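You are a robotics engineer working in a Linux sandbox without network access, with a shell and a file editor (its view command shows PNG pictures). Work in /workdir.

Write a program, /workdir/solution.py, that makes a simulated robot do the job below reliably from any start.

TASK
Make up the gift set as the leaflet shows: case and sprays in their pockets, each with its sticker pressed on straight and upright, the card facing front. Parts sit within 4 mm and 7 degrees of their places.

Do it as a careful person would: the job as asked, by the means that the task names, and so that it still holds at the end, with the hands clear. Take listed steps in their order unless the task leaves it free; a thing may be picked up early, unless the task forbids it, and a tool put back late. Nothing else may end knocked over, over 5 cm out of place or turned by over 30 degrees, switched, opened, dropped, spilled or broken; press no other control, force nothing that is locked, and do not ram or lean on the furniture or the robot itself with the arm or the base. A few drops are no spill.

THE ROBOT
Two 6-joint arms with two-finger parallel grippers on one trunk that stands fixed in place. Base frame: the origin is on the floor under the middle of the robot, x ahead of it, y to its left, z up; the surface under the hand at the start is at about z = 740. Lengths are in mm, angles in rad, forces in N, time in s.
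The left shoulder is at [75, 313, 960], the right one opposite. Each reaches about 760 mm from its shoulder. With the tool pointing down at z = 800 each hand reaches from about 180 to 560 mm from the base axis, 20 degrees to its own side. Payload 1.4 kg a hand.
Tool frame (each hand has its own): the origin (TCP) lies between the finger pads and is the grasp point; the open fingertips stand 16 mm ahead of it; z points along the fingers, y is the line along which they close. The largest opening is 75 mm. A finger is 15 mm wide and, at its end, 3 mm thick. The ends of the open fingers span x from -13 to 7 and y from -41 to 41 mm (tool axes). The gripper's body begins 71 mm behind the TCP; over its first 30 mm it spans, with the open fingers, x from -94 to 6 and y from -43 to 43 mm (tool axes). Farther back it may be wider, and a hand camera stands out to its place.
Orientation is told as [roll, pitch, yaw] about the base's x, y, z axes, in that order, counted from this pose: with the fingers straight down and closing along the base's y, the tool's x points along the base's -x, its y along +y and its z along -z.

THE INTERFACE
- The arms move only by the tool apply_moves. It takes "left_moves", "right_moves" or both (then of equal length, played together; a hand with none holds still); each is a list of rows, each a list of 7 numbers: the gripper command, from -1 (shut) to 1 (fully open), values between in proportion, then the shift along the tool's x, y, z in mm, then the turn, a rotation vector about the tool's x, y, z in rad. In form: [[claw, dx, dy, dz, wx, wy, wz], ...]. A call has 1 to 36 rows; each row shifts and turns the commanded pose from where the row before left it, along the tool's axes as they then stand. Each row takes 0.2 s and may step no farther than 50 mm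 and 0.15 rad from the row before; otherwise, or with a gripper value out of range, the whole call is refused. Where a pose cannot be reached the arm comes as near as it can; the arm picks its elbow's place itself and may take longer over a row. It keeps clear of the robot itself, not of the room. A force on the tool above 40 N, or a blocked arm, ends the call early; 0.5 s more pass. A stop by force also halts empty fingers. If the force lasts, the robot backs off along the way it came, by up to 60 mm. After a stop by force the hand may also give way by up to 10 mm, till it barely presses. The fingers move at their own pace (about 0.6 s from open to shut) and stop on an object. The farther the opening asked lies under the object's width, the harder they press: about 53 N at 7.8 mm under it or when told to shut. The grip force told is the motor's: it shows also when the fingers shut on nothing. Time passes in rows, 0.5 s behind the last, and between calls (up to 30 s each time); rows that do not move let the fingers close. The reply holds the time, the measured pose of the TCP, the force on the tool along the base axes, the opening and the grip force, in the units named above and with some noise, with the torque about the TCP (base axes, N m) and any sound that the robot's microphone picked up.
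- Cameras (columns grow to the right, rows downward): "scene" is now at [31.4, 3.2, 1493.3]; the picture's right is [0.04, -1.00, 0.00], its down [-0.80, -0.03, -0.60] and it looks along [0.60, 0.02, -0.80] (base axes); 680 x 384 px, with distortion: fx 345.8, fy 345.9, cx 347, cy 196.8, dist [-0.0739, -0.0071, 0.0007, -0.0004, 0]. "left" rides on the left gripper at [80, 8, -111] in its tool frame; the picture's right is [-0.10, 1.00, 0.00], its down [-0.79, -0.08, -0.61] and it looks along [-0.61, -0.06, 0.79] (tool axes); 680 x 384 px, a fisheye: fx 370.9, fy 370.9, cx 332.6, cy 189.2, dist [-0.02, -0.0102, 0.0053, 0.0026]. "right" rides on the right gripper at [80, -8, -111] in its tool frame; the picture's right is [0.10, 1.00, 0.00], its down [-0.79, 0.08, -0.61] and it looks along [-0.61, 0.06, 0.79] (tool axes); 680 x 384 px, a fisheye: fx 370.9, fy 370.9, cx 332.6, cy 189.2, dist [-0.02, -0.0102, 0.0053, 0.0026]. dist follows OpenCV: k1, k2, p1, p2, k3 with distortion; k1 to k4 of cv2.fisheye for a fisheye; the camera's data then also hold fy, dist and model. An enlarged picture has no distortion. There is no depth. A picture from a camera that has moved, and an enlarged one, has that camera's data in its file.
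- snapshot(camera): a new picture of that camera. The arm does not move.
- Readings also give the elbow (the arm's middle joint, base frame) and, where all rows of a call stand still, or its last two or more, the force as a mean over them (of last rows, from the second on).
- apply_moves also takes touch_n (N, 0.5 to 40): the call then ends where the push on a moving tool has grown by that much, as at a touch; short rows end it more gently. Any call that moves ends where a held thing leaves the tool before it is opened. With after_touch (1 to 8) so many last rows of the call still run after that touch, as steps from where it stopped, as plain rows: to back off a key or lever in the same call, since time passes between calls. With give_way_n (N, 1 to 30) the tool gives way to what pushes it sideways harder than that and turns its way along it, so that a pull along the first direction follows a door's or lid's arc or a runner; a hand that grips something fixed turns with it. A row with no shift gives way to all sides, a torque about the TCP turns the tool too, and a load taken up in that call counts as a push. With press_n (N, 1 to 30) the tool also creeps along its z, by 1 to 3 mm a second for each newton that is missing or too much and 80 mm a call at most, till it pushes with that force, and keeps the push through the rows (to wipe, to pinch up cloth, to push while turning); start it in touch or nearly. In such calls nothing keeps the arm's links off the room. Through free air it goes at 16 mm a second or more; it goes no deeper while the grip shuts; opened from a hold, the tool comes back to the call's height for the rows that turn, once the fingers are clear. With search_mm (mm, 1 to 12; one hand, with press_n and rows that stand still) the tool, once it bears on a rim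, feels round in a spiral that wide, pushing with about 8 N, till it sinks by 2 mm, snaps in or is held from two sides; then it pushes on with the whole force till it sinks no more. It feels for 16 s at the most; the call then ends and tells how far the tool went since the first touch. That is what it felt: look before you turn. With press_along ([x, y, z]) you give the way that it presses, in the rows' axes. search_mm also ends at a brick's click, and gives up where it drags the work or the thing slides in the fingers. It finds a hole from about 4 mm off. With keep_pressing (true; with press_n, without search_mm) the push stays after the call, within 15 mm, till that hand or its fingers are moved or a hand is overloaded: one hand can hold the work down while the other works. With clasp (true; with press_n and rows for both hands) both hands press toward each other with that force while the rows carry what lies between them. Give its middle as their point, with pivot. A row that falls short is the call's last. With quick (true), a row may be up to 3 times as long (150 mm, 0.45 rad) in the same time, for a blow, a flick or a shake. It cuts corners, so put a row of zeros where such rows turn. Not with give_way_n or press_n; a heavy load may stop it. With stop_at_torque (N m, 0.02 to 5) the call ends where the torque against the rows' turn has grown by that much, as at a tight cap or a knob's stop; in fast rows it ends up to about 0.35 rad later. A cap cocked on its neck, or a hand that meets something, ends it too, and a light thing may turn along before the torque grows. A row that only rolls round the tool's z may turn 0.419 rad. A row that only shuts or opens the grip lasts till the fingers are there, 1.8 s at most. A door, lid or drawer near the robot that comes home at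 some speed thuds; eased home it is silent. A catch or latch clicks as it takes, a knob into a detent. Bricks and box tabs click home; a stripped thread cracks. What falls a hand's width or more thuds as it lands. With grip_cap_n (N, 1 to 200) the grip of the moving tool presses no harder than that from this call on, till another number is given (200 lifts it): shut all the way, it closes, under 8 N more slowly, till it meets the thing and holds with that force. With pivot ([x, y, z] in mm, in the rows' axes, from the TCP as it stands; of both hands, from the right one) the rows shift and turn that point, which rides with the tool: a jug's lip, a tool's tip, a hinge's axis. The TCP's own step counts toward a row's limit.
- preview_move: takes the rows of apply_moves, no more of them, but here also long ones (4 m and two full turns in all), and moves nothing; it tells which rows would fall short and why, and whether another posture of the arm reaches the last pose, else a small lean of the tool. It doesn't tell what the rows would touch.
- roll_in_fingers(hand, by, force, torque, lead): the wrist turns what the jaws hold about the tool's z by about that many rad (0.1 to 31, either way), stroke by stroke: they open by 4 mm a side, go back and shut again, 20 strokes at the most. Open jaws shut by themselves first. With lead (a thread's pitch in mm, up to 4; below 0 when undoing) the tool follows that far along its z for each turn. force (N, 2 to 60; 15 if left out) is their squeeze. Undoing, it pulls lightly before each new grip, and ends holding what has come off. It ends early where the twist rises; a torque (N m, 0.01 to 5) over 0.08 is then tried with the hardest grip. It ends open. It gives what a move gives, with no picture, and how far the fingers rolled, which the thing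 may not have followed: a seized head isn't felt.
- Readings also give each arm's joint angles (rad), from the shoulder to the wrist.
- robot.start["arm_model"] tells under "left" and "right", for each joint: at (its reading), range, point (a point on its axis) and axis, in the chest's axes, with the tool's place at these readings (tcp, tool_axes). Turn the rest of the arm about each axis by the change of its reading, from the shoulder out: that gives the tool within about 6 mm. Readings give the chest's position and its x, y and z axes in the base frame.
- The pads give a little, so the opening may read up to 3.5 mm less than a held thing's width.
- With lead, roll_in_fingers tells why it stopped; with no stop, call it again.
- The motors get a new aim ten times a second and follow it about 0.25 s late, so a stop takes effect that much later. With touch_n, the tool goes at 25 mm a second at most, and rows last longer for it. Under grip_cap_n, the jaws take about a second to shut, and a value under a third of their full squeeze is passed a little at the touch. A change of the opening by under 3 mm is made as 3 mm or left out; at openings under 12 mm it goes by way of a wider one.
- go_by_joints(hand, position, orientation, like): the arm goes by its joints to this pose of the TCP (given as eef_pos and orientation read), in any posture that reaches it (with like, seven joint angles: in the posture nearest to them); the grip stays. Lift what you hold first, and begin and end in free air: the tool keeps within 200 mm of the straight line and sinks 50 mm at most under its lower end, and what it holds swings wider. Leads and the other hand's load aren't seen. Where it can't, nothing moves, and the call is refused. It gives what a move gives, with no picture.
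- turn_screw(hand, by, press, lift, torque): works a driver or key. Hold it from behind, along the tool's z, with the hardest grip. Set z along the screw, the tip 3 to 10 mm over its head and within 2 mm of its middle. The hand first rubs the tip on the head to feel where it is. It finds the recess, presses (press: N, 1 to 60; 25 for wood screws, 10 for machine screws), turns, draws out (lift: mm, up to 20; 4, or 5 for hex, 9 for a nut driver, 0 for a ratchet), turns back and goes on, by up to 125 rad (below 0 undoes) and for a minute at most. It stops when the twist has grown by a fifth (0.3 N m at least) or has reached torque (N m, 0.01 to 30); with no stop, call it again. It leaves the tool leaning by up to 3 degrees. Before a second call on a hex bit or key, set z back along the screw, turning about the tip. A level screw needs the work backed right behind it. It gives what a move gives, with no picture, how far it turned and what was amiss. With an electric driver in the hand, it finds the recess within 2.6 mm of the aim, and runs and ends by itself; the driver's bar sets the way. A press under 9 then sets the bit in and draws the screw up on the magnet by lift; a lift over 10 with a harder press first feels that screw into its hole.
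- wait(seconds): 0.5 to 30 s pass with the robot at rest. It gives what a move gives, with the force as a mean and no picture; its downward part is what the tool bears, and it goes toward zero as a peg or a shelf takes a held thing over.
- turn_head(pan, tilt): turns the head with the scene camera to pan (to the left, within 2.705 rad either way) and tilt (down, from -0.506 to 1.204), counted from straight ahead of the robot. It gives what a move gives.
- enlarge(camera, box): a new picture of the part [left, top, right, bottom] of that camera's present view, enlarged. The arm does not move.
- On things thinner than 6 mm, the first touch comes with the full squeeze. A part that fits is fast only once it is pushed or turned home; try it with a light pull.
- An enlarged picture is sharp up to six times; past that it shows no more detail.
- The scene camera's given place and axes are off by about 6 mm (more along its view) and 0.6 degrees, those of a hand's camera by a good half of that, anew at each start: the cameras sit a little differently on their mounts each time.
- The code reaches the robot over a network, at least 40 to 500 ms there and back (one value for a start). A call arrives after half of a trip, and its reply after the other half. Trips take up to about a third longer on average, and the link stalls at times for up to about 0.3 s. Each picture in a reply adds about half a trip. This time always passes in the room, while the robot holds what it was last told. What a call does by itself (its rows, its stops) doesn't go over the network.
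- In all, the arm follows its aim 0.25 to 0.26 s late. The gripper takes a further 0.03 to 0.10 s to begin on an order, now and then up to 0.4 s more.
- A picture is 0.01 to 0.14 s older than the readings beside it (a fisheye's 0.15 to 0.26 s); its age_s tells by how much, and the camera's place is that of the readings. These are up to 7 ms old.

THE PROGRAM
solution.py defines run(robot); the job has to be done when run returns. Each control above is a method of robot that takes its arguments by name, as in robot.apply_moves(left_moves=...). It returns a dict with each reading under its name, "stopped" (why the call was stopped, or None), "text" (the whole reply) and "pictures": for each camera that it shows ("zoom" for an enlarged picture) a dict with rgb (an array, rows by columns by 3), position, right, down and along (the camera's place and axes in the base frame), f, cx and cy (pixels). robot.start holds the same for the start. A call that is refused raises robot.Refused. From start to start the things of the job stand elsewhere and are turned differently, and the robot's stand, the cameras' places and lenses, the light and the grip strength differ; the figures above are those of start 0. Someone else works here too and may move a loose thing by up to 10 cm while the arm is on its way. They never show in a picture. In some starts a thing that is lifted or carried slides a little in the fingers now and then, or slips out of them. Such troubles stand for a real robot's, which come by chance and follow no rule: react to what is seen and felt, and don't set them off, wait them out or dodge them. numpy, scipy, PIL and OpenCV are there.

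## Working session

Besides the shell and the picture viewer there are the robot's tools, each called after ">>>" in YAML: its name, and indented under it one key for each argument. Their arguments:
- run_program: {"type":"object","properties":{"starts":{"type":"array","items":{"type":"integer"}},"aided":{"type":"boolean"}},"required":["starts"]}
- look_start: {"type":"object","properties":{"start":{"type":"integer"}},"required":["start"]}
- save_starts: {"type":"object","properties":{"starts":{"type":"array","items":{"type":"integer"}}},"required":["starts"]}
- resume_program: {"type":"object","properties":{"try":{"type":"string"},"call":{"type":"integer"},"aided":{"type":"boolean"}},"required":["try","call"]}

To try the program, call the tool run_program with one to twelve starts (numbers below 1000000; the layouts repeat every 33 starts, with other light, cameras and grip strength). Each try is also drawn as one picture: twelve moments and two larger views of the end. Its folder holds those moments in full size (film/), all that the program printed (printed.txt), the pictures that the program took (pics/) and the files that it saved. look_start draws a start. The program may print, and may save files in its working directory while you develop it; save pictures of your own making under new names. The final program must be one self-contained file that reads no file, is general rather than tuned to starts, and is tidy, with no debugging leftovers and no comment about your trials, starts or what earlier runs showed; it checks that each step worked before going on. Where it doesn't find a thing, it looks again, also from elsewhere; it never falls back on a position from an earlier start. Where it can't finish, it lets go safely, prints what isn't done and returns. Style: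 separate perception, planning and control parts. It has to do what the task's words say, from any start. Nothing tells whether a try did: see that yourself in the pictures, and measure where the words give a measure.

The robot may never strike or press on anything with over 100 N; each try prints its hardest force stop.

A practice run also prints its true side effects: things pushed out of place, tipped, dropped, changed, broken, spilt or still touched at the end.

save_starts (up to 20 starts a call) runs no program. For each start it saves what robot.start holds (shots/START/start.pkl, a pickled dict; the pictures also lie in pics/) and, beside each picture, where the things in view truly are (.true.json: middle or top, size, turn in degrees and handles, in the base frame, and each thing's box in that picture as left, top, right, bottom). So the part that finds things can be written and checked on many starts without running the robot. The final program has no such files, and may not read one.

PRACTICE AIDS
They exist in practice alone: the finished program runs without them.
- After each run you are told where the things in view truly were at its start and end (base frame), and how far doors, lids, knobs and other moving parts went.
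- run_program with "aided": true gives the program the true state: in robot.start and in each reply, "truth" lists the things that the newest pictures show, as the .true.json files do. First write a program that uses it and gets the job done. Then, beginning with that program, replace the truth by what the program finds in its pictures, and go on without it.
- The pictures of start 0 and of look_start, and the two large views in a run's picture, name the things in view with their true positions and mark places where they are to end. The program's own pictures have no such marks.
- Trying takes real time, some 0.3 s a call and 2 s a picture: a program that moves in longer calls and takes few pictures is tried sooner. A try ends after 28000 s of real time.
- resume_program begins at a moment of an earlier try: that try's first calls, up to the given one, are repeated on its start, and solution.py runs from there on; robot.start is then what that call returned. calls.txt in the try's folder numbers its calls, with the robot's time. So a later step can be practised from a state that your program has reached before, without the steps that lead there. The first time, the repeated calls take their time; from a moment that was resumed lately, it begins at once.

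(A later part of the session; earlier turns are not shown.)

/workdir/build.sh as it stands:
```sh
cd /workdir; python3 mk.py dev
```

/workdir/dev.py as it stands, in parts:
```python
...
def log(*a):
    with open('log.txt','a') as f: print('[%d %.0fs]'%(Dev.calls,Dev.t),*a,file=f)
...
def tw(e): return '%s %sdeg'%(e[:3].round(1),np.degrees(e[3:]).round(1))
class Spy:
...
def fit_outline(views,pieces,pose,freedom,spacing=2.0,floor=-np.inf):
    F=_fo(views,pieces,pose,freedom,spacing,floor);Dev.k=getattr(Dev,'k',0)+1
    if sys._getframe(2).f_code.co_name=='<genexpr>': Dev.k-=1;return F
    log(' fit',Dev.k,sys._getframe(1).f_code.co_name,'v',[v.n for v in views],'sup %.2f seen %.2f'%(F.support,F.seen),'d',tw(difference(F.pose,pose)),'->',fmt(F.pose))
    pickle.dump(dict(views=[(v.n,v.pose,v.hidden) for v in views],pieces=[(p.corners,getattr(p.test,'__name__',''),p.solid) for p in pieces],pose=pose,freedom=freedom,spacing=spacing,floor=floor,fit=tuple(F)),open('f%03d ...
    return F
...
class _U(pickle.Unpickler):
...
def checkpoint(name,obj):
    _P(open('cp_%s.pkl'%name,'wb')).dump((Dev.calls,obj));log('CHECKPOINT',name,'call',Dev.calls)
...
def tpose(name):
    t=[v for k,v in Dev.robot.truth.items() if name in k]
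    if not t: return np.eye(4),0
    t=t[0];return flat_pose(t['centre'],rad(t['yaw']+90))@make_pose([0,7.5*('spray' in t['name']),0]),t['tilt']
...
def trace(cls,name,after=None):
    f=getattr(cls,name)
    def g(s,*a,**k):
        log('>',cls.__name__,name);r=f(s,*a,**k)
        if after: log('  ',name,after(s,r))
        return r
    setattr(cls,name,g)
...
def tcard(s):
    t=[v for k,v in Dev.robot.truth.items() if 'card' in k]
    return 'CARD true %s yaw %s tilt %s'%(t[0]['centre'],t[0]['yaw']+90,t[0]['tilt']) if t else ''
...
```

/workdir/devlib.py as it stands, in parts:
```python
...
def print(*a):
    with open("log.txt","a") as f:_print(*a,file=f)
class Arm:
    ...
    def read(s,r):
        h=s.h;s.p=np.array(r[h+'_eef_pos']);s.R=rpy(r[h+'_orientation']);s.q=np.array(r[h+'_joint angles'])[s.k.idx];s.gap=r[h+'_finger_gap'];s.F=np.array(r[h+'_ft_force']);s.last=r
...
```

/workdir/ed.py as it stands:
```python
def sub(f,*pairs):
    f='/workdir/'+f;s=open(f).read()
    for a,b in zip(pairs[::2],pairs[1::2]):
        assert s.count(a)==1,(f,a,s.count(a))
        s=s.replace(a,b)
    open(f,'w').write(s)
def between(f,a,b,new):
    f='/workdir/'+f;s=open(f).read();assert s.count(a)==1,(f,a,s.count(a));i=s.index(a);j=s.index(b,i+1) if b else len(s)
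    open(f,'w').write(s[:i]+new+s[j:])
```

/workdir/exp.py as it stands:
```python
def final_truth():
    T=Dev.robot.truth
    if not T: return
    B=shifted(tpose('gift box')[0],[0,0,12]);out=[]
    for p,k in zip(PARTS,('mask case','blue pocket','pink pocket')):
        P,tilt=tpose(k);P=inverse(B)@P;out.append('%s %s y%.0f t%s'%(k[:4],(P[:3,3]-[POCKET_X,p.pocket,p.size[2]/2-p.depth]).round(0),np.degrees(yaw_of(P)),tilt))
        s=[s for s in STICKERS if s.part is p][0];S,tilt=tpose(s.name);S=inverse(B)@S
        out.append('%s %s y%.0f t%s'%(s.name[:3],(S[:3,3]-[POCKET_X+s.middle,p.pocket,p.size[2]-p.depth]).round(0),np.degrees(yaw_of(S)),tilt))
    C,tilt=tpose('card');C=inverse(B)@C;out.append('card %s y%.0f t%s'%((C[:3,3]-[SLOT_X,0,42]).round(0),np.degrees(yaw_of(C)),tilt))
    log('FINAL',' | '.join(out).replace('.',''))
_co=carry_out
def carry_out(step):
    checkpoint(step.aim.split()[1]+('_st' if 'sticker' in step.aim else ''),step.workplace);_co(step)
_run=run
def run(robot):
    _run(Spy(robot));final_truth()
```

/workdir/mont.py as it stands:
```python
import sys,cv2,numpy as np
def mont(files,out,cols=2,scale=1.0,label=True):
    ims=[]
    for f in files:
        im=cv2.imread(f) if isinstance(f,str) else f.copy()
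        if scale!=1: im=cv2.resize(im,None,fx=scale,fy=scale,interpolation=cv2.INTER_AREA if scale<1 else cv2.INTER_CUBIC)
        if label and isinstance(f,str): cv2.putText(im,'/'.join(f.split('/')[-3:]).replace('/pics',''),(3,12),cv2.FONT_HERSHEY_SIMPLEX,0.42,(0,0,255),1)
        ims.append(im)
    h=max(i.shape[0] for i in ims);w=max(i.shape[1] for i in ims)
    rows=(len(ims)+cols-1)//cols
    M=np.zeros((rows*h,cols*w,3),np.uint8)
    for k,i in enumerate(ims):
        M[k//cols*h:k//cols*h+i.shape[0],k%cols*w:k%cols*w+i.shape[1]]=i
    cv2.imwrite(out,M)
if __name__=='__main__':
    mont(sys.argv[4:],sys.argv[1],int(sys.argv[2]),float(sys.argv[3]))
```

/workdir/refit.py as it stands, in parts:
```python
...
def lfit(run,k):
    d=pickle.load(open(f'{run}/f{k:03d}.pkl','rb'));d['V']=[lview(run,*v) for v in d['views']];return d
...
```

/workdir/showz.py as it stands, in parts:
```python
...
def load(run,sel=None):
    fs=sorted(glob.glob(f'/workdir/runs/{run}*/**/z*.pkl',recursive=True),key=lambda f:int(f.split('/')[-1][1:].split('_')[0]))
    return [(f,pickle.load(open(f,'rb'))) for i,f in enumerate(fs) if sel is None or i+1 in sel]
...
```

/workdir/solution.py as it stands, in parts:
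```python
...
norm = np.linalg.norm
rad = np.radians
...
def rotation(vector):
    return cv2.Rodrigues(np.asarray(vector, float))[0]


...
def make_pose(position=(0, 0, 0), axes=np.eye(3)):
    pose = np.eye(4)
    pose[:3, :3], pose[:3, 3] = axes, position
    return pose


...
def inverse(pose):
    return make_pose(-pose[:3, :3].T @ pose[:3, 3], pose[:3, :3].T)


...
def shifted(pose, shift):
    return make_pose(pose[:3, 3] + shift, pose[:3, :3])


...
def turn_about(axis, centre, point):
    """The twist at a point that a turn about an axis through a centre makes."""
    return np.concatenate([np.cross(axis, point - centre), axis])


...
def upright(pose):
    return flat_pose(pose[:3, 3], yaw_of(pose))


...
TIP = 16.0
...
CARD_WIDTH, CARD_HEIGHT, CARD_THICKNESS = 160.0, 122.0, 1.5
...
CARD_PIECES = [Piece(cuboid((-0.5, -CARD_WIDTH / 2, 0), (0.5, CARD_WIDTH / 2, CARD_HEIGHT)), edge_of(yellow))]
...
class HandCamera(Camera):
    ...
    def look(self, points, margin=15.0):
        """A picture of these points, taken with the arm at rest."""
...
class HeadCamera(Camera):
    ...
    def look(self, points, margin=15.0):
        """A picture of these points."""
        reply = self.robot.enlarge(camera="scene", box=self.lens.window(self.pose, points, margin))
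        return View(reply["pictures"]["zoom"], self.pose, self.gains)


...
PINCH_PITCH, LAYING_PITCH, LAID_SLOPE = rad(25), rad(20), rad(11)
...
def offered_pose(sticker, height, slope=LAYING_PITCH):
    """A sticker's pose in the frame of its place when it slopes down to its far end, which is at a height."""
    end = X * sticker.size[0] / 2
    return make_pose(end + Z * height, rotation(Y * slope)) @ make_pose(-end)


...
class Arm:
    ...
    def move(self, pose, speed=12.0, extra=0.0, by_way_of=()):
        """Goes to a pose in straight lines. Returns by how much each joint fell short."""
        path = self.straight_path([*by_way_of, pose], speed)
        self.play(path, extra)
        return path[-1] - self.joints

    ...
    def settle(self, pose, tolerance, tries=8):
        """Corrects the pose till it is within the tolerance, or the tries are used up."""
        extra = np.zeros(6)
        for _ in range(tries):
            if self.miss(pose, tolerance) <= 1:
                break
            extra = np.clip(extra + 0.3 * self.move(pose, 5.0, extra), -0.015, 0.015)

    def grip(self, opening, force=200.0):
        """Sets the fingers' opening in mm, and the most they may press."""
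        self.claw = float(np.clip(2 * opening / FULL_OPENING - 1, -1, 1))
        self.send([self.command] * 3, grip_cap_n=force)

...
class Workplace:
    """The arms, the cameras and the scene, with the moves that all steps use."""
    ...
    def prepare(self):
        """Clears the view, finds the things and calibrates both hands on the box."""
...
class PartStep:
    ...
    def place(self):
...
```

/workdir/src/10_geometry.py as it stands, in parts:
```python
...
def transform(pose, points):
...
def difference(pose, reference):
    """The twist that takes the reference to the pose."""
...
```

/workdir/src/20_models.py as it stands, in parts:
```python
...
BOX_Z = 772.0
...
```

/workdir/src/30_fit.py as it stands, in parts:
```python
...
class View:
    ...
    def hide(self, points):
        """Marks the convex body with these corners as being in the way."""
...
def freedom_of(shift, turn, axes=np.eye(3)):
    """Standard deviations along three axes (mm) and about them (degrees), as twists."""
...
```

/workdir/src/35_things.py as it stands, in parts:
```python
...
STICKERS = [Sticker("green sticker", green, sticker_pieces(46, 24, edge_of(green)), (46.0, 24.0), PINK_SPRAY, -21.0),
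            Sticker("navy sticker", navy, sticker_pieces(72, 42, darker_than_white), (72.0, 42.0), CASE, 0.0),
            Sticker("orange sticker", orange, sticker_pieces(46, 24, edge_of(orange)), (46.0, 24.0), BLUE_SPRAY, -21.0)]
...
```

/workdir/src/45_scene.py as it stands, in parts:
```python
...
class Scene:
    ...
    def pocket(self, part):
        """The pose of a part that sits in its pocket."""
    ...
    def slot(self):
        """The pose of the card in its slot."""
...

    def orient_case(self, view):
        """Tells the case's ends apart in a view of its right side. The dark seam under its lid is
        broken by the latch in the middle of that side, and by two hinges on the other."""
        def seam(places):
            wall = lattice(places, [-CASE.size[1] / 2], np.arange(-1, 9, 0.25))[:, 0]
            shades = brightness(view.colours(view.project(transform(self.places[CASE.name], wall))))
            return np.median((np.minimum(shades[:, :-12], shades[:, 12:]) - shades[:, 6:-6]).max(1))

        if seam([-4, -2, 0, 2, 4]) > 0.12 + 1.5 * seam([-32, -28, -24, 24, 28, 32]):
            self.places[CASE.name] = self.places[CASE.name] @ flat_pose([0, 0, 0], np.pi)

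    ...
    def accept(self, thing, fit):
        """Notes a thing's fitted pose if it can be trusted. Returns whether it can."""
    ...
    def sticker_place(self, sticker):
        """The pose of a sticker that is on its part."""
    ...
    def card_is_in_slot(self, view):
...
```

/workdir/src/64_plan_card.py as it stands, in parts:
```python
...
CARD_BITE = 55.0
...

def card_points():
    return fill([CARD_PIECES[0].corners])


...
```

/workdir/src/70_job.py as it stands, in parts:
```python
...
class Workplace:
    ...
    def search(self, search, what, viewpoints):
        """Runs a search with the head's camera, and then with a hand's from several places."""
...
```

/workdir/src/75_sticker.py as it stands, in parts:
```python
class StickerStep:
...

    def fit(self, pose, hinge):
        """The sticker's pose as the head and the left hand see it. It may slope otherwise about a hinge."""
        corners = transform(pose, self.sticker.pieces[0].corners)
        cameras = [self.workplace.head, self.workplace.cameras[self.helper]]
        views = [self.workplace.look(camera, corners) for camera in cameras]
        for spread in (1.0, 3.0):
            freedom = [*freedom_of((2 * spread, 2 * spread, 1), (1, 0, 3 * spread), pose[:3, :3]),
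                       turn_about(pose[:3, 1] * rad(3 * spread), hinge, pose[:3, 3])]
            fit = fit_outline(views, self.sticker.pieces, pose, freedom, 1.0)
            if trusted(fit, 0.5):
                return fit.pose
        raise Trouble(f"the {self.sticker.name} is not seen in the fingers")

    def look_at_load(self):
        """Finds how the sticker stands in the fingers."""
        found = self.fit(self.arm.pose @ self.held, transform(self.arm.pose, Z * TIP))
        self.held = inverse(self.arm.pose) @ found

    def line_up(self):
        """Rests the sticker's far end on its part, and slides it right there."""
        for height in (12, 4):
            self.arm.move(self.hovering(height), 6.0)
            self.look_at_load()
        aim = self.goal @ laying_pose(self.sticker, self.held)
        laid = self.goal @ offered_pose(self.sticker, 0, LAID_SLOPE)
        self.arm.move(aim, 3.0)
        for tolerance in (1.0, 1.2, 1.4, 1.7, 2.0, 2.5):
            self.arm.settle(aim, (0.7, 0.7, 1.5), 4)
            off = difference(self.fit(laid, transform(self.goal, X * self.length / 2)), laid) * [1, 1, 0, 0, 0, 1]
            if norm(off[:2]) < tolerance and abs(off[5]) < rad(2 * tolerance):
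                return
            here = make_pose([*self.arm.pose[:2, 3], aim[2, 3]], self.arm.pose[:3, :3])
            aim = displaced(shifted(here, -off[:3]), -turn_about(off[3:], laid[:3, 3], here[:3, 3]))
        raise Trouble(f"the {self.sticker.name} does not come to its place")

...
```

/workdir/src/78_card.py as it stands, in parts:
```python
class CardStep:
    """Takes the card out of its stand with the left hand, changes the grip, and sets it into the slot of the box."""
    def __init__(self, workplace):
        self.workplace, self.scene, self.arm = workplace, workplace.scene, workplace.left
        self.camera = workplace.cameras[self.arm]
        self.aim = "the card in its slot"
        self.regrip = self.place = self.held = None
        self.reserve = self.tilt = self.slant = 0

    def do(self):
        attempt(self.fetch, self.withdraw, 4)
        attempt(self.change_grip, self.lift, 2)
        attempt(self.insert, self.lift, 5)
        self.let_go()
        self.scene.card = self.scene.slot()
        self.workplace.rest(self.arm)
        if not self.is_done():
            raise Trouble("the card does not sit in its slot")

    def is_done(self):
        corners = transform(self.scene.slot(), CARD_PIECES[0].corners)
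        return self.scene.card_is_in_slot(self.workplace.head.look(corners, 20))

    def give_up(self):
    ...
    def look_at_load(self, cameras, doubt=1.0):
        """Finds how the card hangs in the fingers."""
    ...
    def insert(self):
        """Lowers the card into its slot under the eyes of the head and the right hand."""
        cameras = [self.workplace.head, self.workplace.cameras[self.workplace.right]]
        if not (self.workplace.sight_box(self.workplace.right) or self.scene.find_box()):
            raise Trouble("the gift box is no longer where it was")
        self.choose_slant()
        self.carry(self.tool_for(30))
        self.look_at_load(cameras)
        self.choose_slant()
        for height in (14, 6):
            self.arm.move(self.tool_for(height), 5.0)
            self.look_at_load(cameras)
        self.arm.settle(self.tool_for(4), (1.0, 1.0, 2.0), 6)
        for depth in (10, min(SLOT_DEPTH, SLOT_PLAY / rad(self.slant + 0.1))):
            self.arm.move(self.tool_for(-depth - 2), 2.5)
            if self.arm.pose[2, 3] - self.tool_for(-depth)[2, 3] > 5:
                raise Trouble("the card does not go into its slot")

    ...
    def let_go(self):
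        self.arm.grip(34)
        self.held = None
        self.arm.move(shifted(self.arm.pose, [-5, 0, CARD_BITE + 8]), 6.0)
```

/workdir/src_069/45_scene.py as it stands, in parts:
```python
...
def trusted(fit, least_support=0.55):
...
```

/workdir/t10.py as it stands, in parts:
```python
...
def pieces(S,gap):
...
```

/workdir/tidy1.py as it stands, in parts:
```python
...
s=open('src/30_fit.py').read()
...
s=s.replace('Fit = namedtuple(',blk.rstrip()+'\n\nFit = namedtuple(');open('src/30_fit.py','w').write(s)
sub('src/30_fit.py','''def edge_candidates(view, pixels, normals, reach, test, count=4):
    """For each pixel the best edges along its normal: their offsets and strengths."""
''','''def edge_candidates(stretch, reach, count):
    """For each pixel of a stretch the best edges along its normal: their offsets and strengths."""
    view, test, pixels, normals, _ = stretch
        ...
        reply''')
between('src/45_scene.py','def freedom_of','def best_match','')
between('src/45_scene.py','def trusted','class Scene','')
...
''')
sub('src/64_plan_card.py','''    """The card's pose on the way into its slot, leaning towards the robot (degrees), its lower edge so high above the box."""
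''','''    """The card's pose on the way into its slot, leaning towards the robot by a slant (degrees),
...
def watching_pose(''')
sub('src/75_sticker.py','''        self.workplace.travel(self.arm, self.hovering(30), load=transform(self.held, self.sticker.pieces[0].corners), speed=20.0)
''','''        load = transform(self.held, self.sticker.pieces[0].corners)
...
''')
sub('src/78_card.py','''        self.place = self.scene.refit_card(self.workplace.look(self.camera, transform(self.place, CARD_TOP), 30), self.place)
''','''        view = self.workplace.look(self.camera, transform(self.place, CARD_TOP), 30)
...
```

View /tmp/m.png

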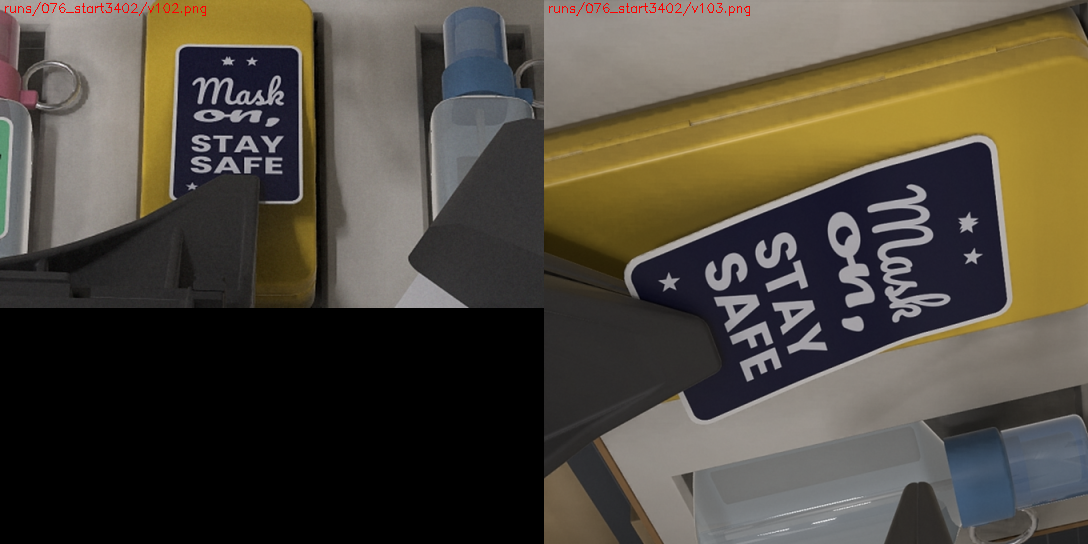

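```bash
cd /workdir; cat > t38.py <<'E'
from refit import *
rows=[]
num=lambda s:np.array(list(map(float,s.split())))
import multiprocessing as mp
def one(d):
    out=[];L=open(d+'/log.txt').read().split('\n');st=-1;n=0
    W=None
    for i,l in enumerate(L):
        m=re.search(r'CHECKPOINT (\w+)_st',l)
        if m: st=[s for s in STICKERS if s.name.startswith(m[1])][0];n=0
        m=re.search(r' fit (\d+) confirm_seated',l)
        if m: last=int(m[1])
        m=re.search(r' fit (\d+) fit v',l)
        if m and 'fit TRUE' in L[i+1]:
            n+=1
            mm=re.search(r'part TRUE \[(.*?)\] yaw (-?\d+).*goal \[(.*?)\]',L[i+1]);pt=num(mm[1]);g=num(mm[3])
            if n==1: p0=pt
            if n<4: continue
            D=lfit(d,int(m[1]));P=pickle.load(open(f'{d}/f{last:03d}.pkl','rb'))['fit'][0]
            v=D['V'][0];v.hide(transform(D['fit'][0],st.pieces[0].corners*1.08))
            F=fit_outline([v],st.part.pieces,P,freedom_of((1,1.5,0.2),(0.3,0.3,1)),floor=BOX_Z+1)
            e=difference(F.pose,P)
            out.append((d[5:],st.name[:4],F.support,F.seen,*(pt-p0)[:2],*e[:2],np.degrees(e[5]),g[1]-pt[1],g[1]+e[1]-pt[1]))
    return out
ds=sorted(glob.glob('runs/069_*')+glob.glob('runs/070_*')+glob.glob('runs/076_*'))
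R=sum(mp.Pool(4).map(one,ds),[])
for k in('gree','navy','oran'):
    A=np.array([r[2:] for r in R if r[1]==k]);print(k,len(A),'sup seen truedx truedy dx dy dyaw err_old err_new');print(np.array2string(A.mean(0),precision=2),np.array2string(A.std(0),precision=2),A.min(0)[:2],abs(A).max(0)[4:])
for r in R:
    if abs(r[-1])>1.1 or abs(r[-2])>1.4 or abs(r[6])>1.2: print(r[0],r[1],np.round(r[2:],1))
E
python3 t38.py
```

```text
gree 54 sup seen truedx truedy dx dy dyaw err_old err_new
[ 0.76  0.31  0.1  -0.19  0.15 -0.1   0.01 -0.1  -0.2 ] [0.13 0.01 0.49 0.51 0.6  0.52 0.78 0.58 0.39] [0.5 0.3] [1.9 1.5 1.6 1.2 1.6]
navy 59 sup seen truedx truedy dx dy dyaw err_old err_new
[ 0.83  0.52 -0.03  0.15 -0.06  0.02  0.09 -0.22 -0.2 ] [0.13 0.13 0.69 0.68 0.52 0.77 0.25 0.77 0.49] [0.6 0.3] [1.6 1.8 0.9 2.  1.3]
oran 53 sup seen truedx truedy dx dy dyaw err_old err_new
[ 0.92  0.38  0.01  0.04  0.12 -0.22  0.1   0.09 -0.13] [0.07 0.03 0.69 0.75 0.72 0.56 0.36 0.72 0.42] [0.7 0.3] [1.9 1.5 1.  2.2 1.2]
069_start33 oran [ 0.9  0.4  1.   2.   1.3  0.5  0.3 -1.  -0.5]
069_start37 oran [ 1.   0.4 -1.  -2.  -1.9 -1.5 -0.3  2.2  0.7]
069_start38 gree [ 0.9  0.3  1.   1.   1.3  0.7 -0.9 -1.1 -0.4]
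069_start38 gree [ 0.9  0.3  1.   1.   1.4  0.9 -0.8 -1.1 -0.2]
069_start38 navy [ 0.9  0.4  0.   0.  -0.1 -0.2  0.1 -0.9 -1.1]
069_start40 oran [ 0.9  0.4  0.   1.   0.8  0.7 -0.2 -1.5 -0.8]
069_start46 gree [ 0.9  0.3  1.  -1.   1.6 -0.8 -1.   0.3 -0.5]
069_start46 navy [ 1.   0.7 -1.   0.  -1.5  0.8  0.1 -0.8 -0. ]
069_start46 oran [ 0.9  0.4  0.   0.   0.2 -0.1  0.1 -1.1 -1.2]
070_start34 navy [ 1.   0.5  0.   1.  -0.5 -0.5 -0.1 -0.8 -1.3]
070_start39 navy [ 0.9  0.4 -1.   0.  -1.6 -0.2 -0.   0.2  0. ]
070_start39 oran [ 0.8  0.4 -1.1  0.  -1.5 -0.4  0.8  0.6  0.2]
070_start39 oran [ 0.8  0.4 -1.   0.  -1.6 -1.1  0.3  0.6 -0.5]
070_start44 gree [ 0.6  0.3 -1.   0.  -1.9 -0.4  0.9 -1.2 -1.6]
070_start44 navy [ 1.   0.6  0.   1.   0.3  1.3  0.1 -1.5 -0.2]
070_start48 navy [ 0.8  0.6  1.   1.   1.3  0.5 -0.  -1.8 -1.3]
070_start52 oran [ 1.   0.4  0.  -2.  -0.1 -1.4 -0.   2.   0.6]
070_start99007 navy [ 0.6  0.6  0.  -1.  -0.6 -1.7  0.1  0.6 -1.1]
070_start99007 oran [ 0.9  0.4  1.  -1.   1.3 -0.9  0.   0.6 -0.3]
070_start9903 navy [ 1.   0.6  1.   2.   0.4  1.4  0.5 -1.5 -0.1]
076_start3333 oran [ 0.9  0.4  2.   0.   1.8 -0.3  0.7  0.4  0.1]
076_start3402 navy [ 1.   0.6  0.   2.   0.3  1.7  0.1 -2.  -0.3]
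076_start3402 navy [ 0.9  0.6  0.   2.   0.2  1.8  0.  -2.  -0.2]
076_start3436 navy [ 0.8  0.6  0.   0.   0.6 -1.4  0.1  0.2 -1.2]
076_start3470 oran [ 0.8  0.3  1.1  1.   1.6  0.1 -0.6 -0.4 -0.3]
076_start3574 oran [ 1.   0.4  0.  -2.   0.  -1.3 -0.1  2.   0.7]
```

```bash
cd /workdir; cp -r src src_076; cat ed.py; grep -n "def difference" -A6 src/10_geometry*; grep -n "def hide_nearer" -A14 src/45_scene*; sed -n 232,266p src/45_scene*; grep -n "card_is_in_slot\|StickerStep,'fit'" dev.py exp*.py
```

```text
def sub(f,*pairs):
    f='/workdir/'+f;s=open(f).read()
    for a,b in zip(pairs[::2],pairs[1::2]):
        assert s.count(a)==1,(f,a,s.count(a))
        s=s.replace(a,b)
    open(f,'w').write(s)
def between(f,a,b,new):
    f='/workdir/'+f;s=open(f).read();assert s.count(a)==1,(f,a,s.count(a));i=s.index(a);j=s.index(b,i+1) if b else len(s)
    open(f,'w').write(s[:i]+new+s[j:])
58:def difference(pose, reference):
59-    """The twist that takes the reference to the pose."""
60-    turn = rotation_vector(pose[:3, :3] @ reference[:3, :3].T)
61-    return np.concatenate([pose[:3, 3] - reference[:3, 3], turn])
62-
63-
64-def turn_about(axis, centre, point):
121:    def hide_nearer(self, view, point):
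122-        """Marks the parts that lie between the camera and a point as being in the way."""
123-        for part in PARTS:
124-            if part.name in self.places:
125-                if norm(self.places[part.name][:2, 3] - view.eye[:2]) < norm(point[:2] - view.eye[:2]) - 25:
126-                    view.hide(self.outline(part))
127-
128-    def fit_part(self, part, views, pose, shift=5.0, turn=5.0):
129-        """Fits a lying part. On the box it may lie at any height and askew."""
130-        if self.over_box(pose):
131-            return fit_outline(views, part.pieces, pose, freedom_of((shift, shift, 4), (2, 4, turn)), floor=BOX_Z + 1)
132-        return fit_outline(views, part.pieces, pose, freedom_of((shift, shift, 2), (1, 1.5, turn)))
133-
134-    def confirm_seated(self, part):
135-        """Looks with the head's camera whether a part sits in its pocket, and where exactly."""
        fit = self.fit_standing_card(view, guess, freedom_of((6, 6, 0.3), (0.2, 3, 2)))
        if trusted(fit):
            self.card = fit.pose
        return trusted(fit)

    def refit_card(self, view, pose):
        """The standing card's pose as a hand's camera sees it."""
        fit = self.fit_standing_card(view, pose, freedom_of((4, 4, 3), (1, 1.5, 1.5)))
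        return fit.pose if trusted(fit) else pose

    def card_foot(self, view):
        """How far behind the slot of its stand the card bears on the bar: where its yellow border begins,
        or at the bar's back edge if its top is bare. 0 if the card's border is down in the slot."""
        steps = np.arange(-8, 26, 0.25)
        top = lattice(steps, np.arange(-55, 56, 5), [BAR_TOP_Z - BAR_FLOOR_Z])[:, :, 0]
        colours = view.colours(view.project(transform(upright(self.card), top)))
        border = yellow(colours) > 0.5
        shown = border.sum(0) >= 12
        if shown.mean() > 0.6:
            return min(float(np.median(steps[border.argmax(0)][shown])), BAR_BACK)
        wood, behind = np.median(coolness(colours[steps < -4])), coolness(colours[np.abs(steps - 6) < 2])
        return BAR_BACK if np.mean(np.abs(behind - wood) < 0.13) > 0.8 else 0.0

    def card_is_in_stand(self, view):
        foot = self.card_foot(view)
        fit = self.fit_standing_card(view, self.card, freedom_of((1, 2, 0.5), (1, 5, 1)))
        return foot < 1 and trusted(fit) and fit.pose[2, 2] > np.cos(rad(10))

    def card_is_in_slot(self, view):
        fit = fit_outline([view], CARD_PIECES, self.slot(), freedom_of((1, 1, 4), (1.5, 3, 0.5)), floor=BOX_Z + 1)
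        off = difference(fit.pose, self.slot())
        return trusted(fit, 0.8) and off[2] < 3.5 and bool(np.all(np.abs(off) < [4, 4, 6, *rad([3, 7, 3])]))
dev.py:78:trace(StickerStep,'fit',lambda s,r:vsk(s,r)+' goal '+fmt(inverse(s.scene.box)@s.goal))
```

```bash
cd /workdir; cat > /tmp/e.py <<'E'
import sys;sys.path.insert(0,'/workdir')
from ed import *
between('src/45_scene.py','    def card_is_in_slot(self, view):',None,'''    def fit_slotted_card(self, views):
        """By how much the middle of the card in its slot is off its place, or None if it is not seen there."""
        fit = fit_outline(views, CARD_PIECES, self.slot(), freedom_of((1, 1, 4), (1.5, 3, 0.5)), floor=BOX_Z + 1)
        middle = make_pose(Z * CARD_HEIGHT / 2)
        return difference(fit.pose @ middle, self.slot() @ middle) if trusted(fit, 0.7) else None
''')
sub('src/45_scene.py','''    def orient_case(self, view):''','''    def refit_seated(self, part, view):
        """Follows a part as it shifts in its pocket."""
        freedom = freedom_of((1, 1.5, 0), (0, 0, 1))
        self.accept(part, fit_outline([view], part.pieces, self.places[part.name], freedom, floor=BOX_Z + 1))

    def orient_case(self, view):''')
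sub('src/75_sticker.py','''    def fit(self, pose, hinge):
        """The sticker's pose as the head and the left hand see it. It may slope otherwise about a hinge."""
        corners = transform(pose, self.sticker.pieces[0].corners)
        cameras = [self.workplace.head, self.workplace.cameras[self.helper]]
        views = [self.workplace.look(camera, corners) for camera in cameras]
''','''    def views(self, pose):
        """Pictures of the sticker by the head and by the left hand."""
        cameras = [self.workplace.head, self.workplace.cameras[self.helper]]
        return [self.workplace.look(camera, transform(pose, self.sticker.pieces[0].corners)) for camera in cameras]

    def fit(self, views, pose, hinge):
        """The sticker's pose in some pictures. It may slope otherwise about a hinge."""
''','''        found = self.fit(self.arm.pose @ self.held, transform(self.arm.pose, Z * TIP))
        self.held = inverse(self.arm.pose) @ found
''','''        pose = self.arm.pose @ self.held
        self.held = inverse(self.arm.pose) @ self.fit(self.views(pose), pose, transform(self.arm.pose, Z * TIP))

    def misalignment(self):
        """By how much the resting sticker is off its place. Its part may have shifted under the touch."""
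        resting = offered_pose(self.sticker, 0, LAID_SLOPE)
        views = self.views(self.goal @ resting)
        found = self.fit(views, self.goal @ resting, transform(self.goal, X * self.length / 2))
        views[0].hide(transform(found, 1.08 * self.sticker.pieces[0].corners))
        self.scene.refit_seated(self.sticker.part, views[0])
        self.goal = self.scene.sticker_place(self.sticker)
        return difference(found, self.goal @ resting) * [1, 1, 0, 0, 0, 1]
''','''        laid = self.goal @ offered_pose(self.sticker, 0, LAID_SLOPE)
''','','''            off = difference(self.fit(laid, transform(self.goal, X * self.length / 2)), laid) * [1, 1, 0, 0, 0, 1]
''','''            off = self.misalignment()
''','''-turn_about(off[3:], laid[:3, 3], here[:3, 3]))''','''-turn_about(off[3:], self.goal[:3, 3], here[:3, 3]))''')
sub('src/64_plan_card.py','''def card_points():''','''def nudged_card(scene, slant, offset):
    """The pose in which the card would be held by fingertips that lie high up on it, an offset behind its slot."""
    bite = Z * (CARD_HEIGHT - CARD_BITE)
    return scene.slot() @ make_pose(bite + [offset, 0, 30], rotation(-Y * rad(slant))) @ make_pose(-bite)


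def card_points():''')
sub('src/78_card.py','''        self.let_go()
        self.scene.card = self.scene.slot()
''','''        grasp = inverse(self.held)
        self.let_go()
        self.scene.card = self.scene.slot()
        self.straighten(grasp)
''','''        corners = transform(self.scene.slot(), CARD_PIECES[0].corners)
        return self.scene.card_is_in_slot(self.workplace.head.look(corners, 20))
''','''        off = self.misalignment([self.workplace.head])
        return off is not None and norm(off[:3]) < 4 and norm(off[3:]) < rad(7)

    def misalignment(self, cameras):
        corners = transform(self.scene.slot(), CARD_PIECES[0].corners)
        return self.scene.fit_slotted_card([self.workplace.look(camera, corners, 20) for camera in cameras])
''','''        self.camera = workplace.cameras[self.arm]
''','''        self.camera = workplace.cameras[self.arm]
        self.onlookers = [workplace.head, workplace.cameras[workplace.right]]
''','''        cameras = [self.workplace.head, self.workplace.cameras[self.workplace.right]]
''','','''        self.look_at_load(cameras)
        self.choose''','''        self.look_at_load(self.onlookers)
        self.choose''','''            self.look_at_load(cameras)
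''','''            self.look_at_load(self.onlookers)
''','''        self.arm.grip(34)
        self.held = None
        self.arm.move(shifted(self.arm.pose, [-5, 0, CARD_BITE + 8]), 6.0)
''','''        self.arm.grip(44)
        self.held = None
        self.arm.move(shifted(self.arm.pose, [-5, 0, CARD_BITE + 8]), 6.0)

    def straighten(self, grasp):
        """The card has play in its slot. If it leans far, a closing finger nudges it upright."""
        above = self.arm.pose
        for reach in (4.0, 4.7, 5.4, 6.1):
            off = self.misalignment(self.onlookers)
            if off is None or abs(off[0]) < 3:
                return
            tool = nudged_card(self.scene, self.slant, -np.sign(off[0]) * reach) @ grasp
            self.arm.move(tool, 5.0)
            self.arm.settle(tool, (1.0, 5.0, 5.0), 3)
            self.arm.grip(6)
            self.arm.grip(44)
            self.arm.move(above, 6.0)
''')
E
python3 /tmp/e.py; cat >> dev.py <<'E'
trace(CardStep,'misalignment',lambda s,r:(r is not None and tw(r),tcard(s),'box',tpose('gift box')[0][:2,3],'gap',s.arm.gap))
trace(StickerStep,'misalignment',lambda s,r:tw(r))
E
cat > exp_card.py <<'E'
def run(robot):
    robot=Spy(robot);W=Workplace(robot);W.prepare();S=CardStep(W);checkpoint('card',W)
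    carry_out(S);log('END',tcard(S))
E
cp exp_card.py exp.py; sh build.sh; python3 mk.py && python3 lint.py solution.py; sh build.sh
```

```text
attrs stored never read {'__doc__'}
top unused {'run'}
undefined? pick_cost {'openings', 'obstacles', 'arm'}
undefined? cost {'scene', 'grasp', 'arm'}
undefined? seam {'self', 'view'}
long lines []
trailing ws []
3+ blanks []
no 2 blanks []
2274 lines
```

>>> run_program:
  starts: [15,39,44,45,49,43,36,48,3644,3505]
  aided: true

```text
start 15: the program ran to its end; ended at 181 s after 115 calls; force stops 0; side effects: none; picture: runs/077_start15/film.png
truly, at the start (base frame, mm): yellow mask case middle [490.0, 192.0, 759.0], turned -88.0 degrees; pink pocket spray middle [499.0, 347.0, 765.0], turned -95.0 degrees; blue pocket spray middle [496.0, 269.0, 765.0], turned -86.0 degrees; navy sticker middle [556.0, -260.0, 814.0], turned -90.0 degrees; green sticker middle [543.0, -320.0, 814.0], turned -90.0 degrees; orange sticker middle [543.0, -200.0, 814.0], turned -90.0 degrees; yellow greeting card middle [628.0, 290.0, 811.0], turned -90.0 degrees; pen pot middle [-15.0, 630.0, 799.0], turned 180.0 degrees; sticker peel block middle [572.0, -260.0, 781.0], turned -90.0 degrees; marker pen middle [-70.0, 760.0, 759.0], turned -172.0 degrees
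truly, at the end (base frame, mm): yellow mask case middle [490.0, 192.0, 759.0], turned -88.0 degrees; pink pocket spray middle [500.0, 347.0, 765.0], turned -95.0 degrees; blue pocket spray middle [496.0, 269.0, 765.0], turned -86.0 degrees; navy sticker middle [556.0, -260.0, 814.0], turned -90.0 degrees; green sticker middle [543.0, -320.0, 814.0], turned -90.0 degrees; orange sticker middle [543.0, -200.0, 814.0], turned -90.0 degrees; yellow greeting card middle [561.0, 6.0, 814.0], turned -90.0 degrees; sticker peel block middle [572.0, -260.0, 781.0], turned -90.0 degrees; gift box middle [500.0, 5.0, 760.0], turned -90.0 degrees; gift set board middle [545.0, 5.0, 753.0], turned -90.0 degrees; pen pot middle [-15.0, 630.0, 799.0], turned 180.0 degrees; gift set leaflet middle [821.0, 3.0, 873.0], turned -93.0 degrees

start 39: the program ran to its end; ended at 188 s after 119 calls; force stops 0; side effects: none; picture: runs/077_start39/film.png
truly, at the start (base frame, mm): yellow mask case middle [490.0, 142.0, 759.0], turned -88.0 degrees; pink pocket spray middle [499.0, 297.0, 765.0], turned -95.0 degrees; blue pocket spray middle [496.0, 219.0, 765.0], turned -86.0 degrees; navy sticker middle [556.0, -310.0, 814.0], turned -90.0 degrees; green sticker middle [543.0, -370.0, 814.0], turned -90.0 degrees; orange sticker middle [543.0, -250.0, 814.0], turned -90.0 degrees; yellow greeting card middle [628.0, 240.0, 811.0], turned -90.0 degrees; pen pot middle [-15.0, 580.0, 799.0], turned 180.0 degrees; sticker peel block middle [572.0, -310.0, 781.0], turned -90.0 degrees
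truly, at the end (base frame, mm): yellow mask case middle [490.0, 142.0, 759.0], turned -88.0 degrees; pink pocket spray middle [499.0, 297.0, 765.0], turned -95.0 degrees; blue pocket spray middle [496.0, 219.0, 765.0], turned -86.0 degrees; navy sticker middle [556.0, -310.0, 814.0], turned -90.0 degrees; green sticker middle [543.0, -370.0, 814.0], turned -90.0 degrees; orange sticker middle [543.0, -250.0, 814.0], turned -90.0 degrees; yellow greeting card middle [561.0, -45.0, 814.0], turned -90.0 degrees; sticker peel block middle [572.0, -310.0, 781.0], turned -90.0 degrees; gift box middle [500.0, -45.0, 760.0], turned -90.0 degrees; gift set board middle [545.0, -45.0, 753.0], turned -90.0 degrees; pen pot middle [-15.0, 580.0, 799.0], turned 180.0 degrees; gift set leaflet middle [827.0, -71.0, 873.0], turned -88.0 degrees; marker pen middle [-70.0, 710.0, 759.0], turned -172.0 degrees

start 44: the program ran to its end; ended at 168 s after 112 calls; force stops 0; side effects: none; picture: runs/077_start44/film.png
truly, at the start (base frame, mm): yellow mask case middle [490.0, 192.0, 759.0], turned -88.0 degrees; pink pocket spray middle [499.0, 347.0, 765.0], turned -95.0 degrees; blue pocket spray middle [496.0, 269.0, 765.0], turned -86.0 degrees; navy sticker middle [556.0, -260.0, 814.0], turned -90.0 degrees; green sticker middle [543.0, -320.0, 814.0], turned -90.0 degrees; orange sticker middle [543.0, -200.0, 814.0], turned -90.0 degrees; yellow greeting card middle [628.0, 290.0, 811.0], turned -90.0 degrees; pen pot middle [-15.0, 630.0, 799.0], turned 180.0 degrees; sticker peel block middle [572.0, -260.0, 781.0], turned -90.0 degrees
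truly, at the end (base frame, mm): yellow mask case middle [490.0, 192.0, 759.0], turned -88.0 degrees; pink pocket spray middle [499.0, 347.0, 765.0], turned -95.0 degrees; blue pocket spray middle [496.0, 269.0, 765.0], turned -86.0 degrees; navy sticker middle [556.0, -260.0, 814.0], turned -90.0 degrees; green sticker middle [543.0, -320.0, 814.0], turned -90.0 degrees; orange sticker middle [543.0, -200.0, 814.0], turned -90.0 degrees; yellow greeting card middle [565.0, 6.0, 814.0], turned -90.0 degrees; sticker peel block middle [572.0, -260.0, 781.0], turned -90.0 degrees; gift box middle [500.0, 5.0, 760.0], turned -90.0 degrees; gift set board middle [545.0, 5.0, 753.0], turned -90.0 degrees; pen pot middle [-15.0, 630.0, 799.0], turned 180.0 degrees; gift set leaflet middle [810.0, 13.0, 873.0], turned -89.0 degrees

start 45: the program ran to its end; ended at 164 s after 102 calls; force stops 0; side effects: none; picture: runs/077_start45/film.png
truly, at the start (base frame, mm): yellow mask case middle [490.0, 192.0, 759.0], turned -88.0 degrees; pink pocket spray middle [499.0, 347.0, 765.0], turned -95.0 degrees; blue pocket spray middle [496.0, 269.0, 765.0], turned -86.0 degrees; navy sticker middle [556.0, -260.0, 814.0], turned -90.0 degrees; green sticker middle [543.0, -320.0, 814.0], turned -90.0 degrees; orange sticker middle [543.0, -200.0, 814.0], turned -90.0 degrees; yellow greeting card middle [627.0, 290.0, 811.0], turned -90.0 degrees; pen pot middle [-15.0, 630.0, 799.0], turned 180.0 degrees; sticker peel block middle [572.0, -260.0, 781.0], turned -90.0 degrees
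truly, at the end (base frame, mm): yellow mask case middle [490.0, 192.0, 759.0], turned -88.0 degrees; pink pocket spray middle [499.0, 347.0, 765.0], turned -95.0 degrees; blue pocket spray middle [496.0, 269.0, 765.0], turned -86.0 degrees; navy sticker middle [556.0, -260.0, 814.0], turned -90.0 degrees; green sticker middle [543.0, -320.0, 814.0], turned -90.0 degrees; orange sticker middle [543.0, -200.0, 814.0], turned -90.0 degrees; yellow greeting card middle [561.0, 6.0, 814.0], turned -90.0 degrees; sticker peel block middle [572.0, -260.0, 781.0], turned -90.0 degrees; gift box middle [500.0, 5.0, 760.0], turned -90.0 degrees; gift set board middle [545.0, 5.0, 753.0], turned -90.0 degrees; pen pot middle [-15.0, 630.0, 799.0], turned 180.0 degrees; gift set leaflet middle [817.0, -25.0, 873.0], turned -90.0 degrees

start 49: the program ran to its end; ended at 207 s after 114 calls; force stops 0; side effects: none; picture: runs/077_start49/film.png
truly, at the start (base frame, mm): yellow mask case middle [490.0, 142.0, 759.0], turned -88.0 degrees; pink pocket spray middle [499.0, 297.0, 765.0], turned -95.0 degrees; blue pocket spray middle [496.0, 219.0, 765.0], turned -86.0 degrees; navy sticker middle [556.0, -310.0, 814.0], turned -90.0 degrees; green sticker middle [543.0, -370.0, 814.0], turned -90.0 degrees; orange sticker middle [543.0, -250.0, 814.0], turned -90.0 degrees; yellow greeting card middle [628.0, 240.0, 811.0], turned -90.0 degrees; pen pot middle [-15.0, 580.0, 799.0], turned 180.0 degrees; sticker peel block middle [572.0, -310.0, 781.0], turned -90.0 degrees
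truly, at the end (base frame, mm): yellow mask case middle [490.0, 142.0, 759.0], turned -88.0 degrees; pink pocket spray middle [499.0, 297.0, 765.0], turned -95.0 degrees; blue pocket spray middle [496.0, 219.0, 765.0], turned -86.0 degrees; navy sticker middle [556.0, -310.0, 814.0], turned -90.0 degrees; green sticker middle [543.0, -370.0, 814.0], turned -90.0 degrees; orange sticker middle [543.0, -250.0, 814.0], turned -90.0 degrees; yellow greeting card middle [561.0, -45.0, 814.0], turned -90.0 degrees; sticker peel block middle [572.0, -310.0, 781.0], turned -90.0 degrees; gift box middle [500.0, -46.0, 760.0], turned -90.0 degrees; gift set board middle [545.0, -45.0, 753.0], turned -90.0 degrees; pen pot middle [-15.0, 580.0, 799.0], turned 180.0 degrees; gift set leaflet middle [809.0, -15.0, 873.0], turned -90.0 degrees

start 43: the program ran to its end; ended at 192 s after 115 calls; force stops 0; side effects: none; picture: runs/077_start43/film.png
truly, at the start (base frame, mm): yellow mask case middle [490.0, 242.0, 759.0], turned -88.0 degrees; pink pocket spray middle [470.0, 401.0, 765.0], turned 97.0 degrees; blue pocket spray middle [496.0, 319.0, 765.0], turned -86.0 degrees; navy sticker middle [556.0, -210.0, 814.0], turned -90.0 degrees; green sticker middle [543.0, -270.0, 814.0], turned -90.0 degrees; orange sticker middle [543.0, -150.0, 814.0], turned -90.0 degrees; yellow greeting card middle [627.0, 340.0, 811.0], turned -90.0 degrees; gift box middle [500.0, 55.0, 760.0], turned -90.0 degrees; sticker peel block middle [572.0, -210.0, 781.0], turned -90.0 degrees; gift set board middle [545.0, 55.0, 753.0], turned -90.0 degrees
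truly, at the end (base frame, mm): yellow mask case middle [490.0, 242.0, 759.0], turned -88.0 degrees; pink pocket spray middle [470.0, 401.0, 765.0], turned 97.0 degrees; blue pocket spray middle [496.0, 319.0, 765.0], turned -86.0 degrees; navy sticker middle [556.0, -210.0, 814.0], turned -90.0 degrees; green sticker middle [543.0, -270.0, 814.0], turned -90.0 degrees; orange sticker middle [543.0, -150.0, 814.0], turned -90.0 degrees; yellow greeting card middle [561.0, 54.0, 814.0], turned -90.0 degrees; sticker peel block middle [572.0, -210.0, 781.0], turned -90.0 degrees; gift box middle [500.0, 55.0, 760.0], turned -90.0 degrees; gift set board middle [545.0, 55.0, 753.0], turned -90.0 degrees; pen pot middle [-15.0, 680.0, 799.0], turned 180.0 degrees; gift set leaflet middle [811.0, 48.0, 873.0], turned -88.0 degrees

start 36: the program ran to its end; ended at 218 s after 127 calls; force stops 0; side effects: none; picture: runs/077_start36/film.png
truly, at the start (base frame, mm): yellow mask case middle [490.0, 192.0, 759.0], turned -88.0 degrees; pink pocket spray middle [499.0, 347.0, 765.0], turned -95.0 degrees; blue pocket spray middle [496.0, 269.0, 765.0], turned -86.0 degrees; navy sticker middle [556.0, -260.0, 814.0], turned -90.0 degrees; green sticker middle [543.0, -320.0, 814.0], turned -90.0 degrees; orange sticker middle [543.0, -200.0, 814.0], turned -90.0 degrees; yellow greeting card middle [628.0, 290.0, 811.0], turned -90.0 degrees; pen pot middle [-15.0, 630.0, 799.0], turned 180.0 degrees; sticker peel block middle [572.0, -260.0, 781.0], turned -90.0 degrees
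truly, at the end (base frame, mm): yellow mask case middle [490.0, 192.0, 759.0], turned -88.0 degrees; pink pocket spray middle [499.0, 347.0, 765.0], turned -95.0 degrees; blue pocket spray middle [496.0, 269.0, 765.0], turned -86.0 degrees; navy sticker middle [556.0, -260.0, 814.0], turned -90.0 degrees; green sticker middle [543.0, -320.0, 814.0], turned -90.0 degrees; orange sticker middle [543.0, -200.0, 814.0], turned -90.0 degrees; yellow greeting card middle [559.0, 5.0, 814.0], turned -90.0 degrees; sticker peel block middle [572.0, -260.0, 781.0], turned -90.0 degrees; gift box middle [499.0, 5.0, 760.0], turned -90.0 degrees; gift set board middle [545.0, 5.0, 753.0], turned -90.0 degrees; pen pot middle [-15.0, 630.0, 799.0], turned 180.0 degrees; gift set leaflet middle [820.0, 50.0, 873.0], turned -88.0 degrees
Gave up on 'the card in its slot': the card does not sit in its slot.

start 48: the program ran to its end; ended at 197 s after 127 calls; force stops 0; side effects: none; picture: runs/077_start48/film.png
truly, at the start (base frame, mm): yellow mask case middle [490.0, 192.0, 759.0], turned -88.0 degrees; pink pocket spray middle [499.0, 347.0, 765.0], turned -95.0 degrees; blue pocket spray middle [496.0, 269.0, 765.0], turned -86.0 degrees; navy sticker middle [556.0, -260.0, 814.0], turned -90.0 degrees; green sticker middle [543.0, -320.0, 814.0], turned -90.0 degrees; orange sticker middle [543.0, -200.0, 814.0], turned -90.0 degrees; yellow greeting card middle [628.0, 290.0, 811.0], turned -90.0 degrees; pen pot middle [-15.0, 630.0, 799.0], turned 180.0 degrees; sticker peel block middle [572.0, -260.0, 781.0], turned -90.0 degrees
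truly, at the end (base frame, mm): yellow mask case middle [490.0, 192.0, 759.0], turned -88.0 degrees; pink pocket spray middle [499.0, 347.0, 765.0], turned -95.0 degrees; blue pocket spray middle [496.0, 269.0, 765.0], turned -86.0 degrees; navy sticker middle [556.0, -260.0, 814.0], turned -90.0 degrees; green sticker middle [543.0, -320.0, 814.0], turned -90.0 degrees; orange sticker middle [543.0, -200.0, 814.0], turned -90.0 degrees; yellow greeting card middle [559.0, 5.0, 814.0], turned -90.0 degrees; sticker peel block middle [572.0, -260.0, 781.0], turned -90.0 degrees; gift box middle [501.0, 5.0, 760.0], turned -90.0 degrees; gift set board middle [545.0, 5.0, 753.0], turned -90.0 degrees; pen pot middle [-15.0, 630.0, 799.0], turned 180.0 degrees; gift set leaflet middle [821.0, 3.0, 873.0], turned -93.0 degrees
Gave up on 'the card in its slot': the card does not sit in its slot.

start 3644: the program ran to its end; ended at 160 s after 102 calls; force stops 0; side effects: none; picture: runs/077_start3644/film.png
truly, at the start (base frame, mm): yellow mask case middle [490.0, 242.0, 759.0], turned -88.0 degrees; pink pocket spray middle [514.0, 420.0, 765.0], turned 20.0 degrees; blue pocket spray middle [496.0, 319.0, 765.0], turned -86.0 degrees; navy sticker middle [556.0, -210.0, 814.0], turned -90.0 degrees; green sticker middle [543.0, -270.0, 814.0], turned -90.0 degrees; orange sticker middle [543.0, -150.0, 814.0], turned -90.0 degrees; yellow greeting card middle [628.0, 340.0, 811.0], turned -90.0 degrees; pen pot middle [-15.0, 680.0, 799.0], turned 180.0 degrees; sticker peel block middle [572.0, -210.0, 781.0], turned -90.0 degrees
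truly, at the end (base frame, mm): yellow mask case middle [490.0, 242.0, 759.0], turned -88.0 degrees; pink pocket spray middle [514.0, 420.0, 765.0], turned 20.0 degrees; blue pocket spray middle [496.0, 319.0, 765.0], turned -86.0 degrees; navy sticker middle [556.0, -210.0, 814.0], turned -90.0 degrees; green sticker middle [543.0, -270.0, 814.0], turned -90.0 degrees; orange sticker middle [543.0, -150.0, 814.0], turned -90.0 degrees; yellow greeting card middle [564.0, 55.0, 814.0], turned -90.0 degrees; sticker peel block middle [572.0, -210.0, 781.0], turned -90.0 degrees; gift box middle [500.0, 55.0, 760.0], turned -90.0 degrees; gift set board middle [545.0, 55.0, 753.0], turned -90.0 degrees; pen pot middle [-15.0, 680.0, 799.0], turned 180.0 degrees; gift set leaflet middle [816.0, -6.0, 873.0], turned -87.0 degrees

start 3505: the program ran to its end; ended at 209 s after 113 calls; force stops 0; side effects: none; picture: runs/077_start3505/film.png
truly, at the start (base frame, mm): yellow mask case middle [490.0, 192.0, 759.0], turned -88.0 degrees; pink pocket spray middle [499.0, 347.0, 765.0], turned -95.0 degrees; blue pocket spray middle [496.0, 269.0, 765.0], turned -86.0 degrees; navy sticker middle [556.0, -260.0, 814.0], turned -90.0 degrees; green sticker middle [543.0, -320.0, 814.0], turned -90.0 degrees; orange sticker middle [543.0, -200.0, 814.0], turned -90.0 degrees; yellow greeting card middle [628.0, 290.0, 811.0], turned -90.0 degrees; pen pot middle [-15.0, 630.0, 799.0], turned 180.0 degrees; sticker peel block middle [572.0, -260.0, 781.0], turned -90.0 degrees
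truly, at the end (base frame, mm): yellow mask case middle [490.0, 192.0, 759.0], turned -88.0 degrees; pink pocket spray middle [499.0, 347.0, 765.0], turned -95.0 degrees; blue pocket spray middle [496.0, 269.0, 765.0], turned -86.0 degrees; navy sticker middle [556.0, -260.0, 814.0], turned -90.0 degrees; green sticker middle [543.0, -320.0, 814.0], turned -90.0 degrees; orange sticker middle [543.0, -200.0, 814.0], turned -90.0 degrees; yellow greeting card middle [560.0, 5.0, 814.0], turned -90.0 degrees; sticker peel block middle [572.0, -260.0, 781.0], turned -90.0 degrees; gift box middle [500.0, 5.0, 760.0], turned -90.0 degrees; gift set board middle [545.0, 5.0, 753.0], turned -90.0 degrees; pen pot middle [-15.0, 630.0, 799.0], turned 180.0 degrees; gift set leaflet middle [810.0, -45.0, 873.0], turned -90.0 degrees
Gave up on 'the card in its slot': the card does not sit in its slot.
```

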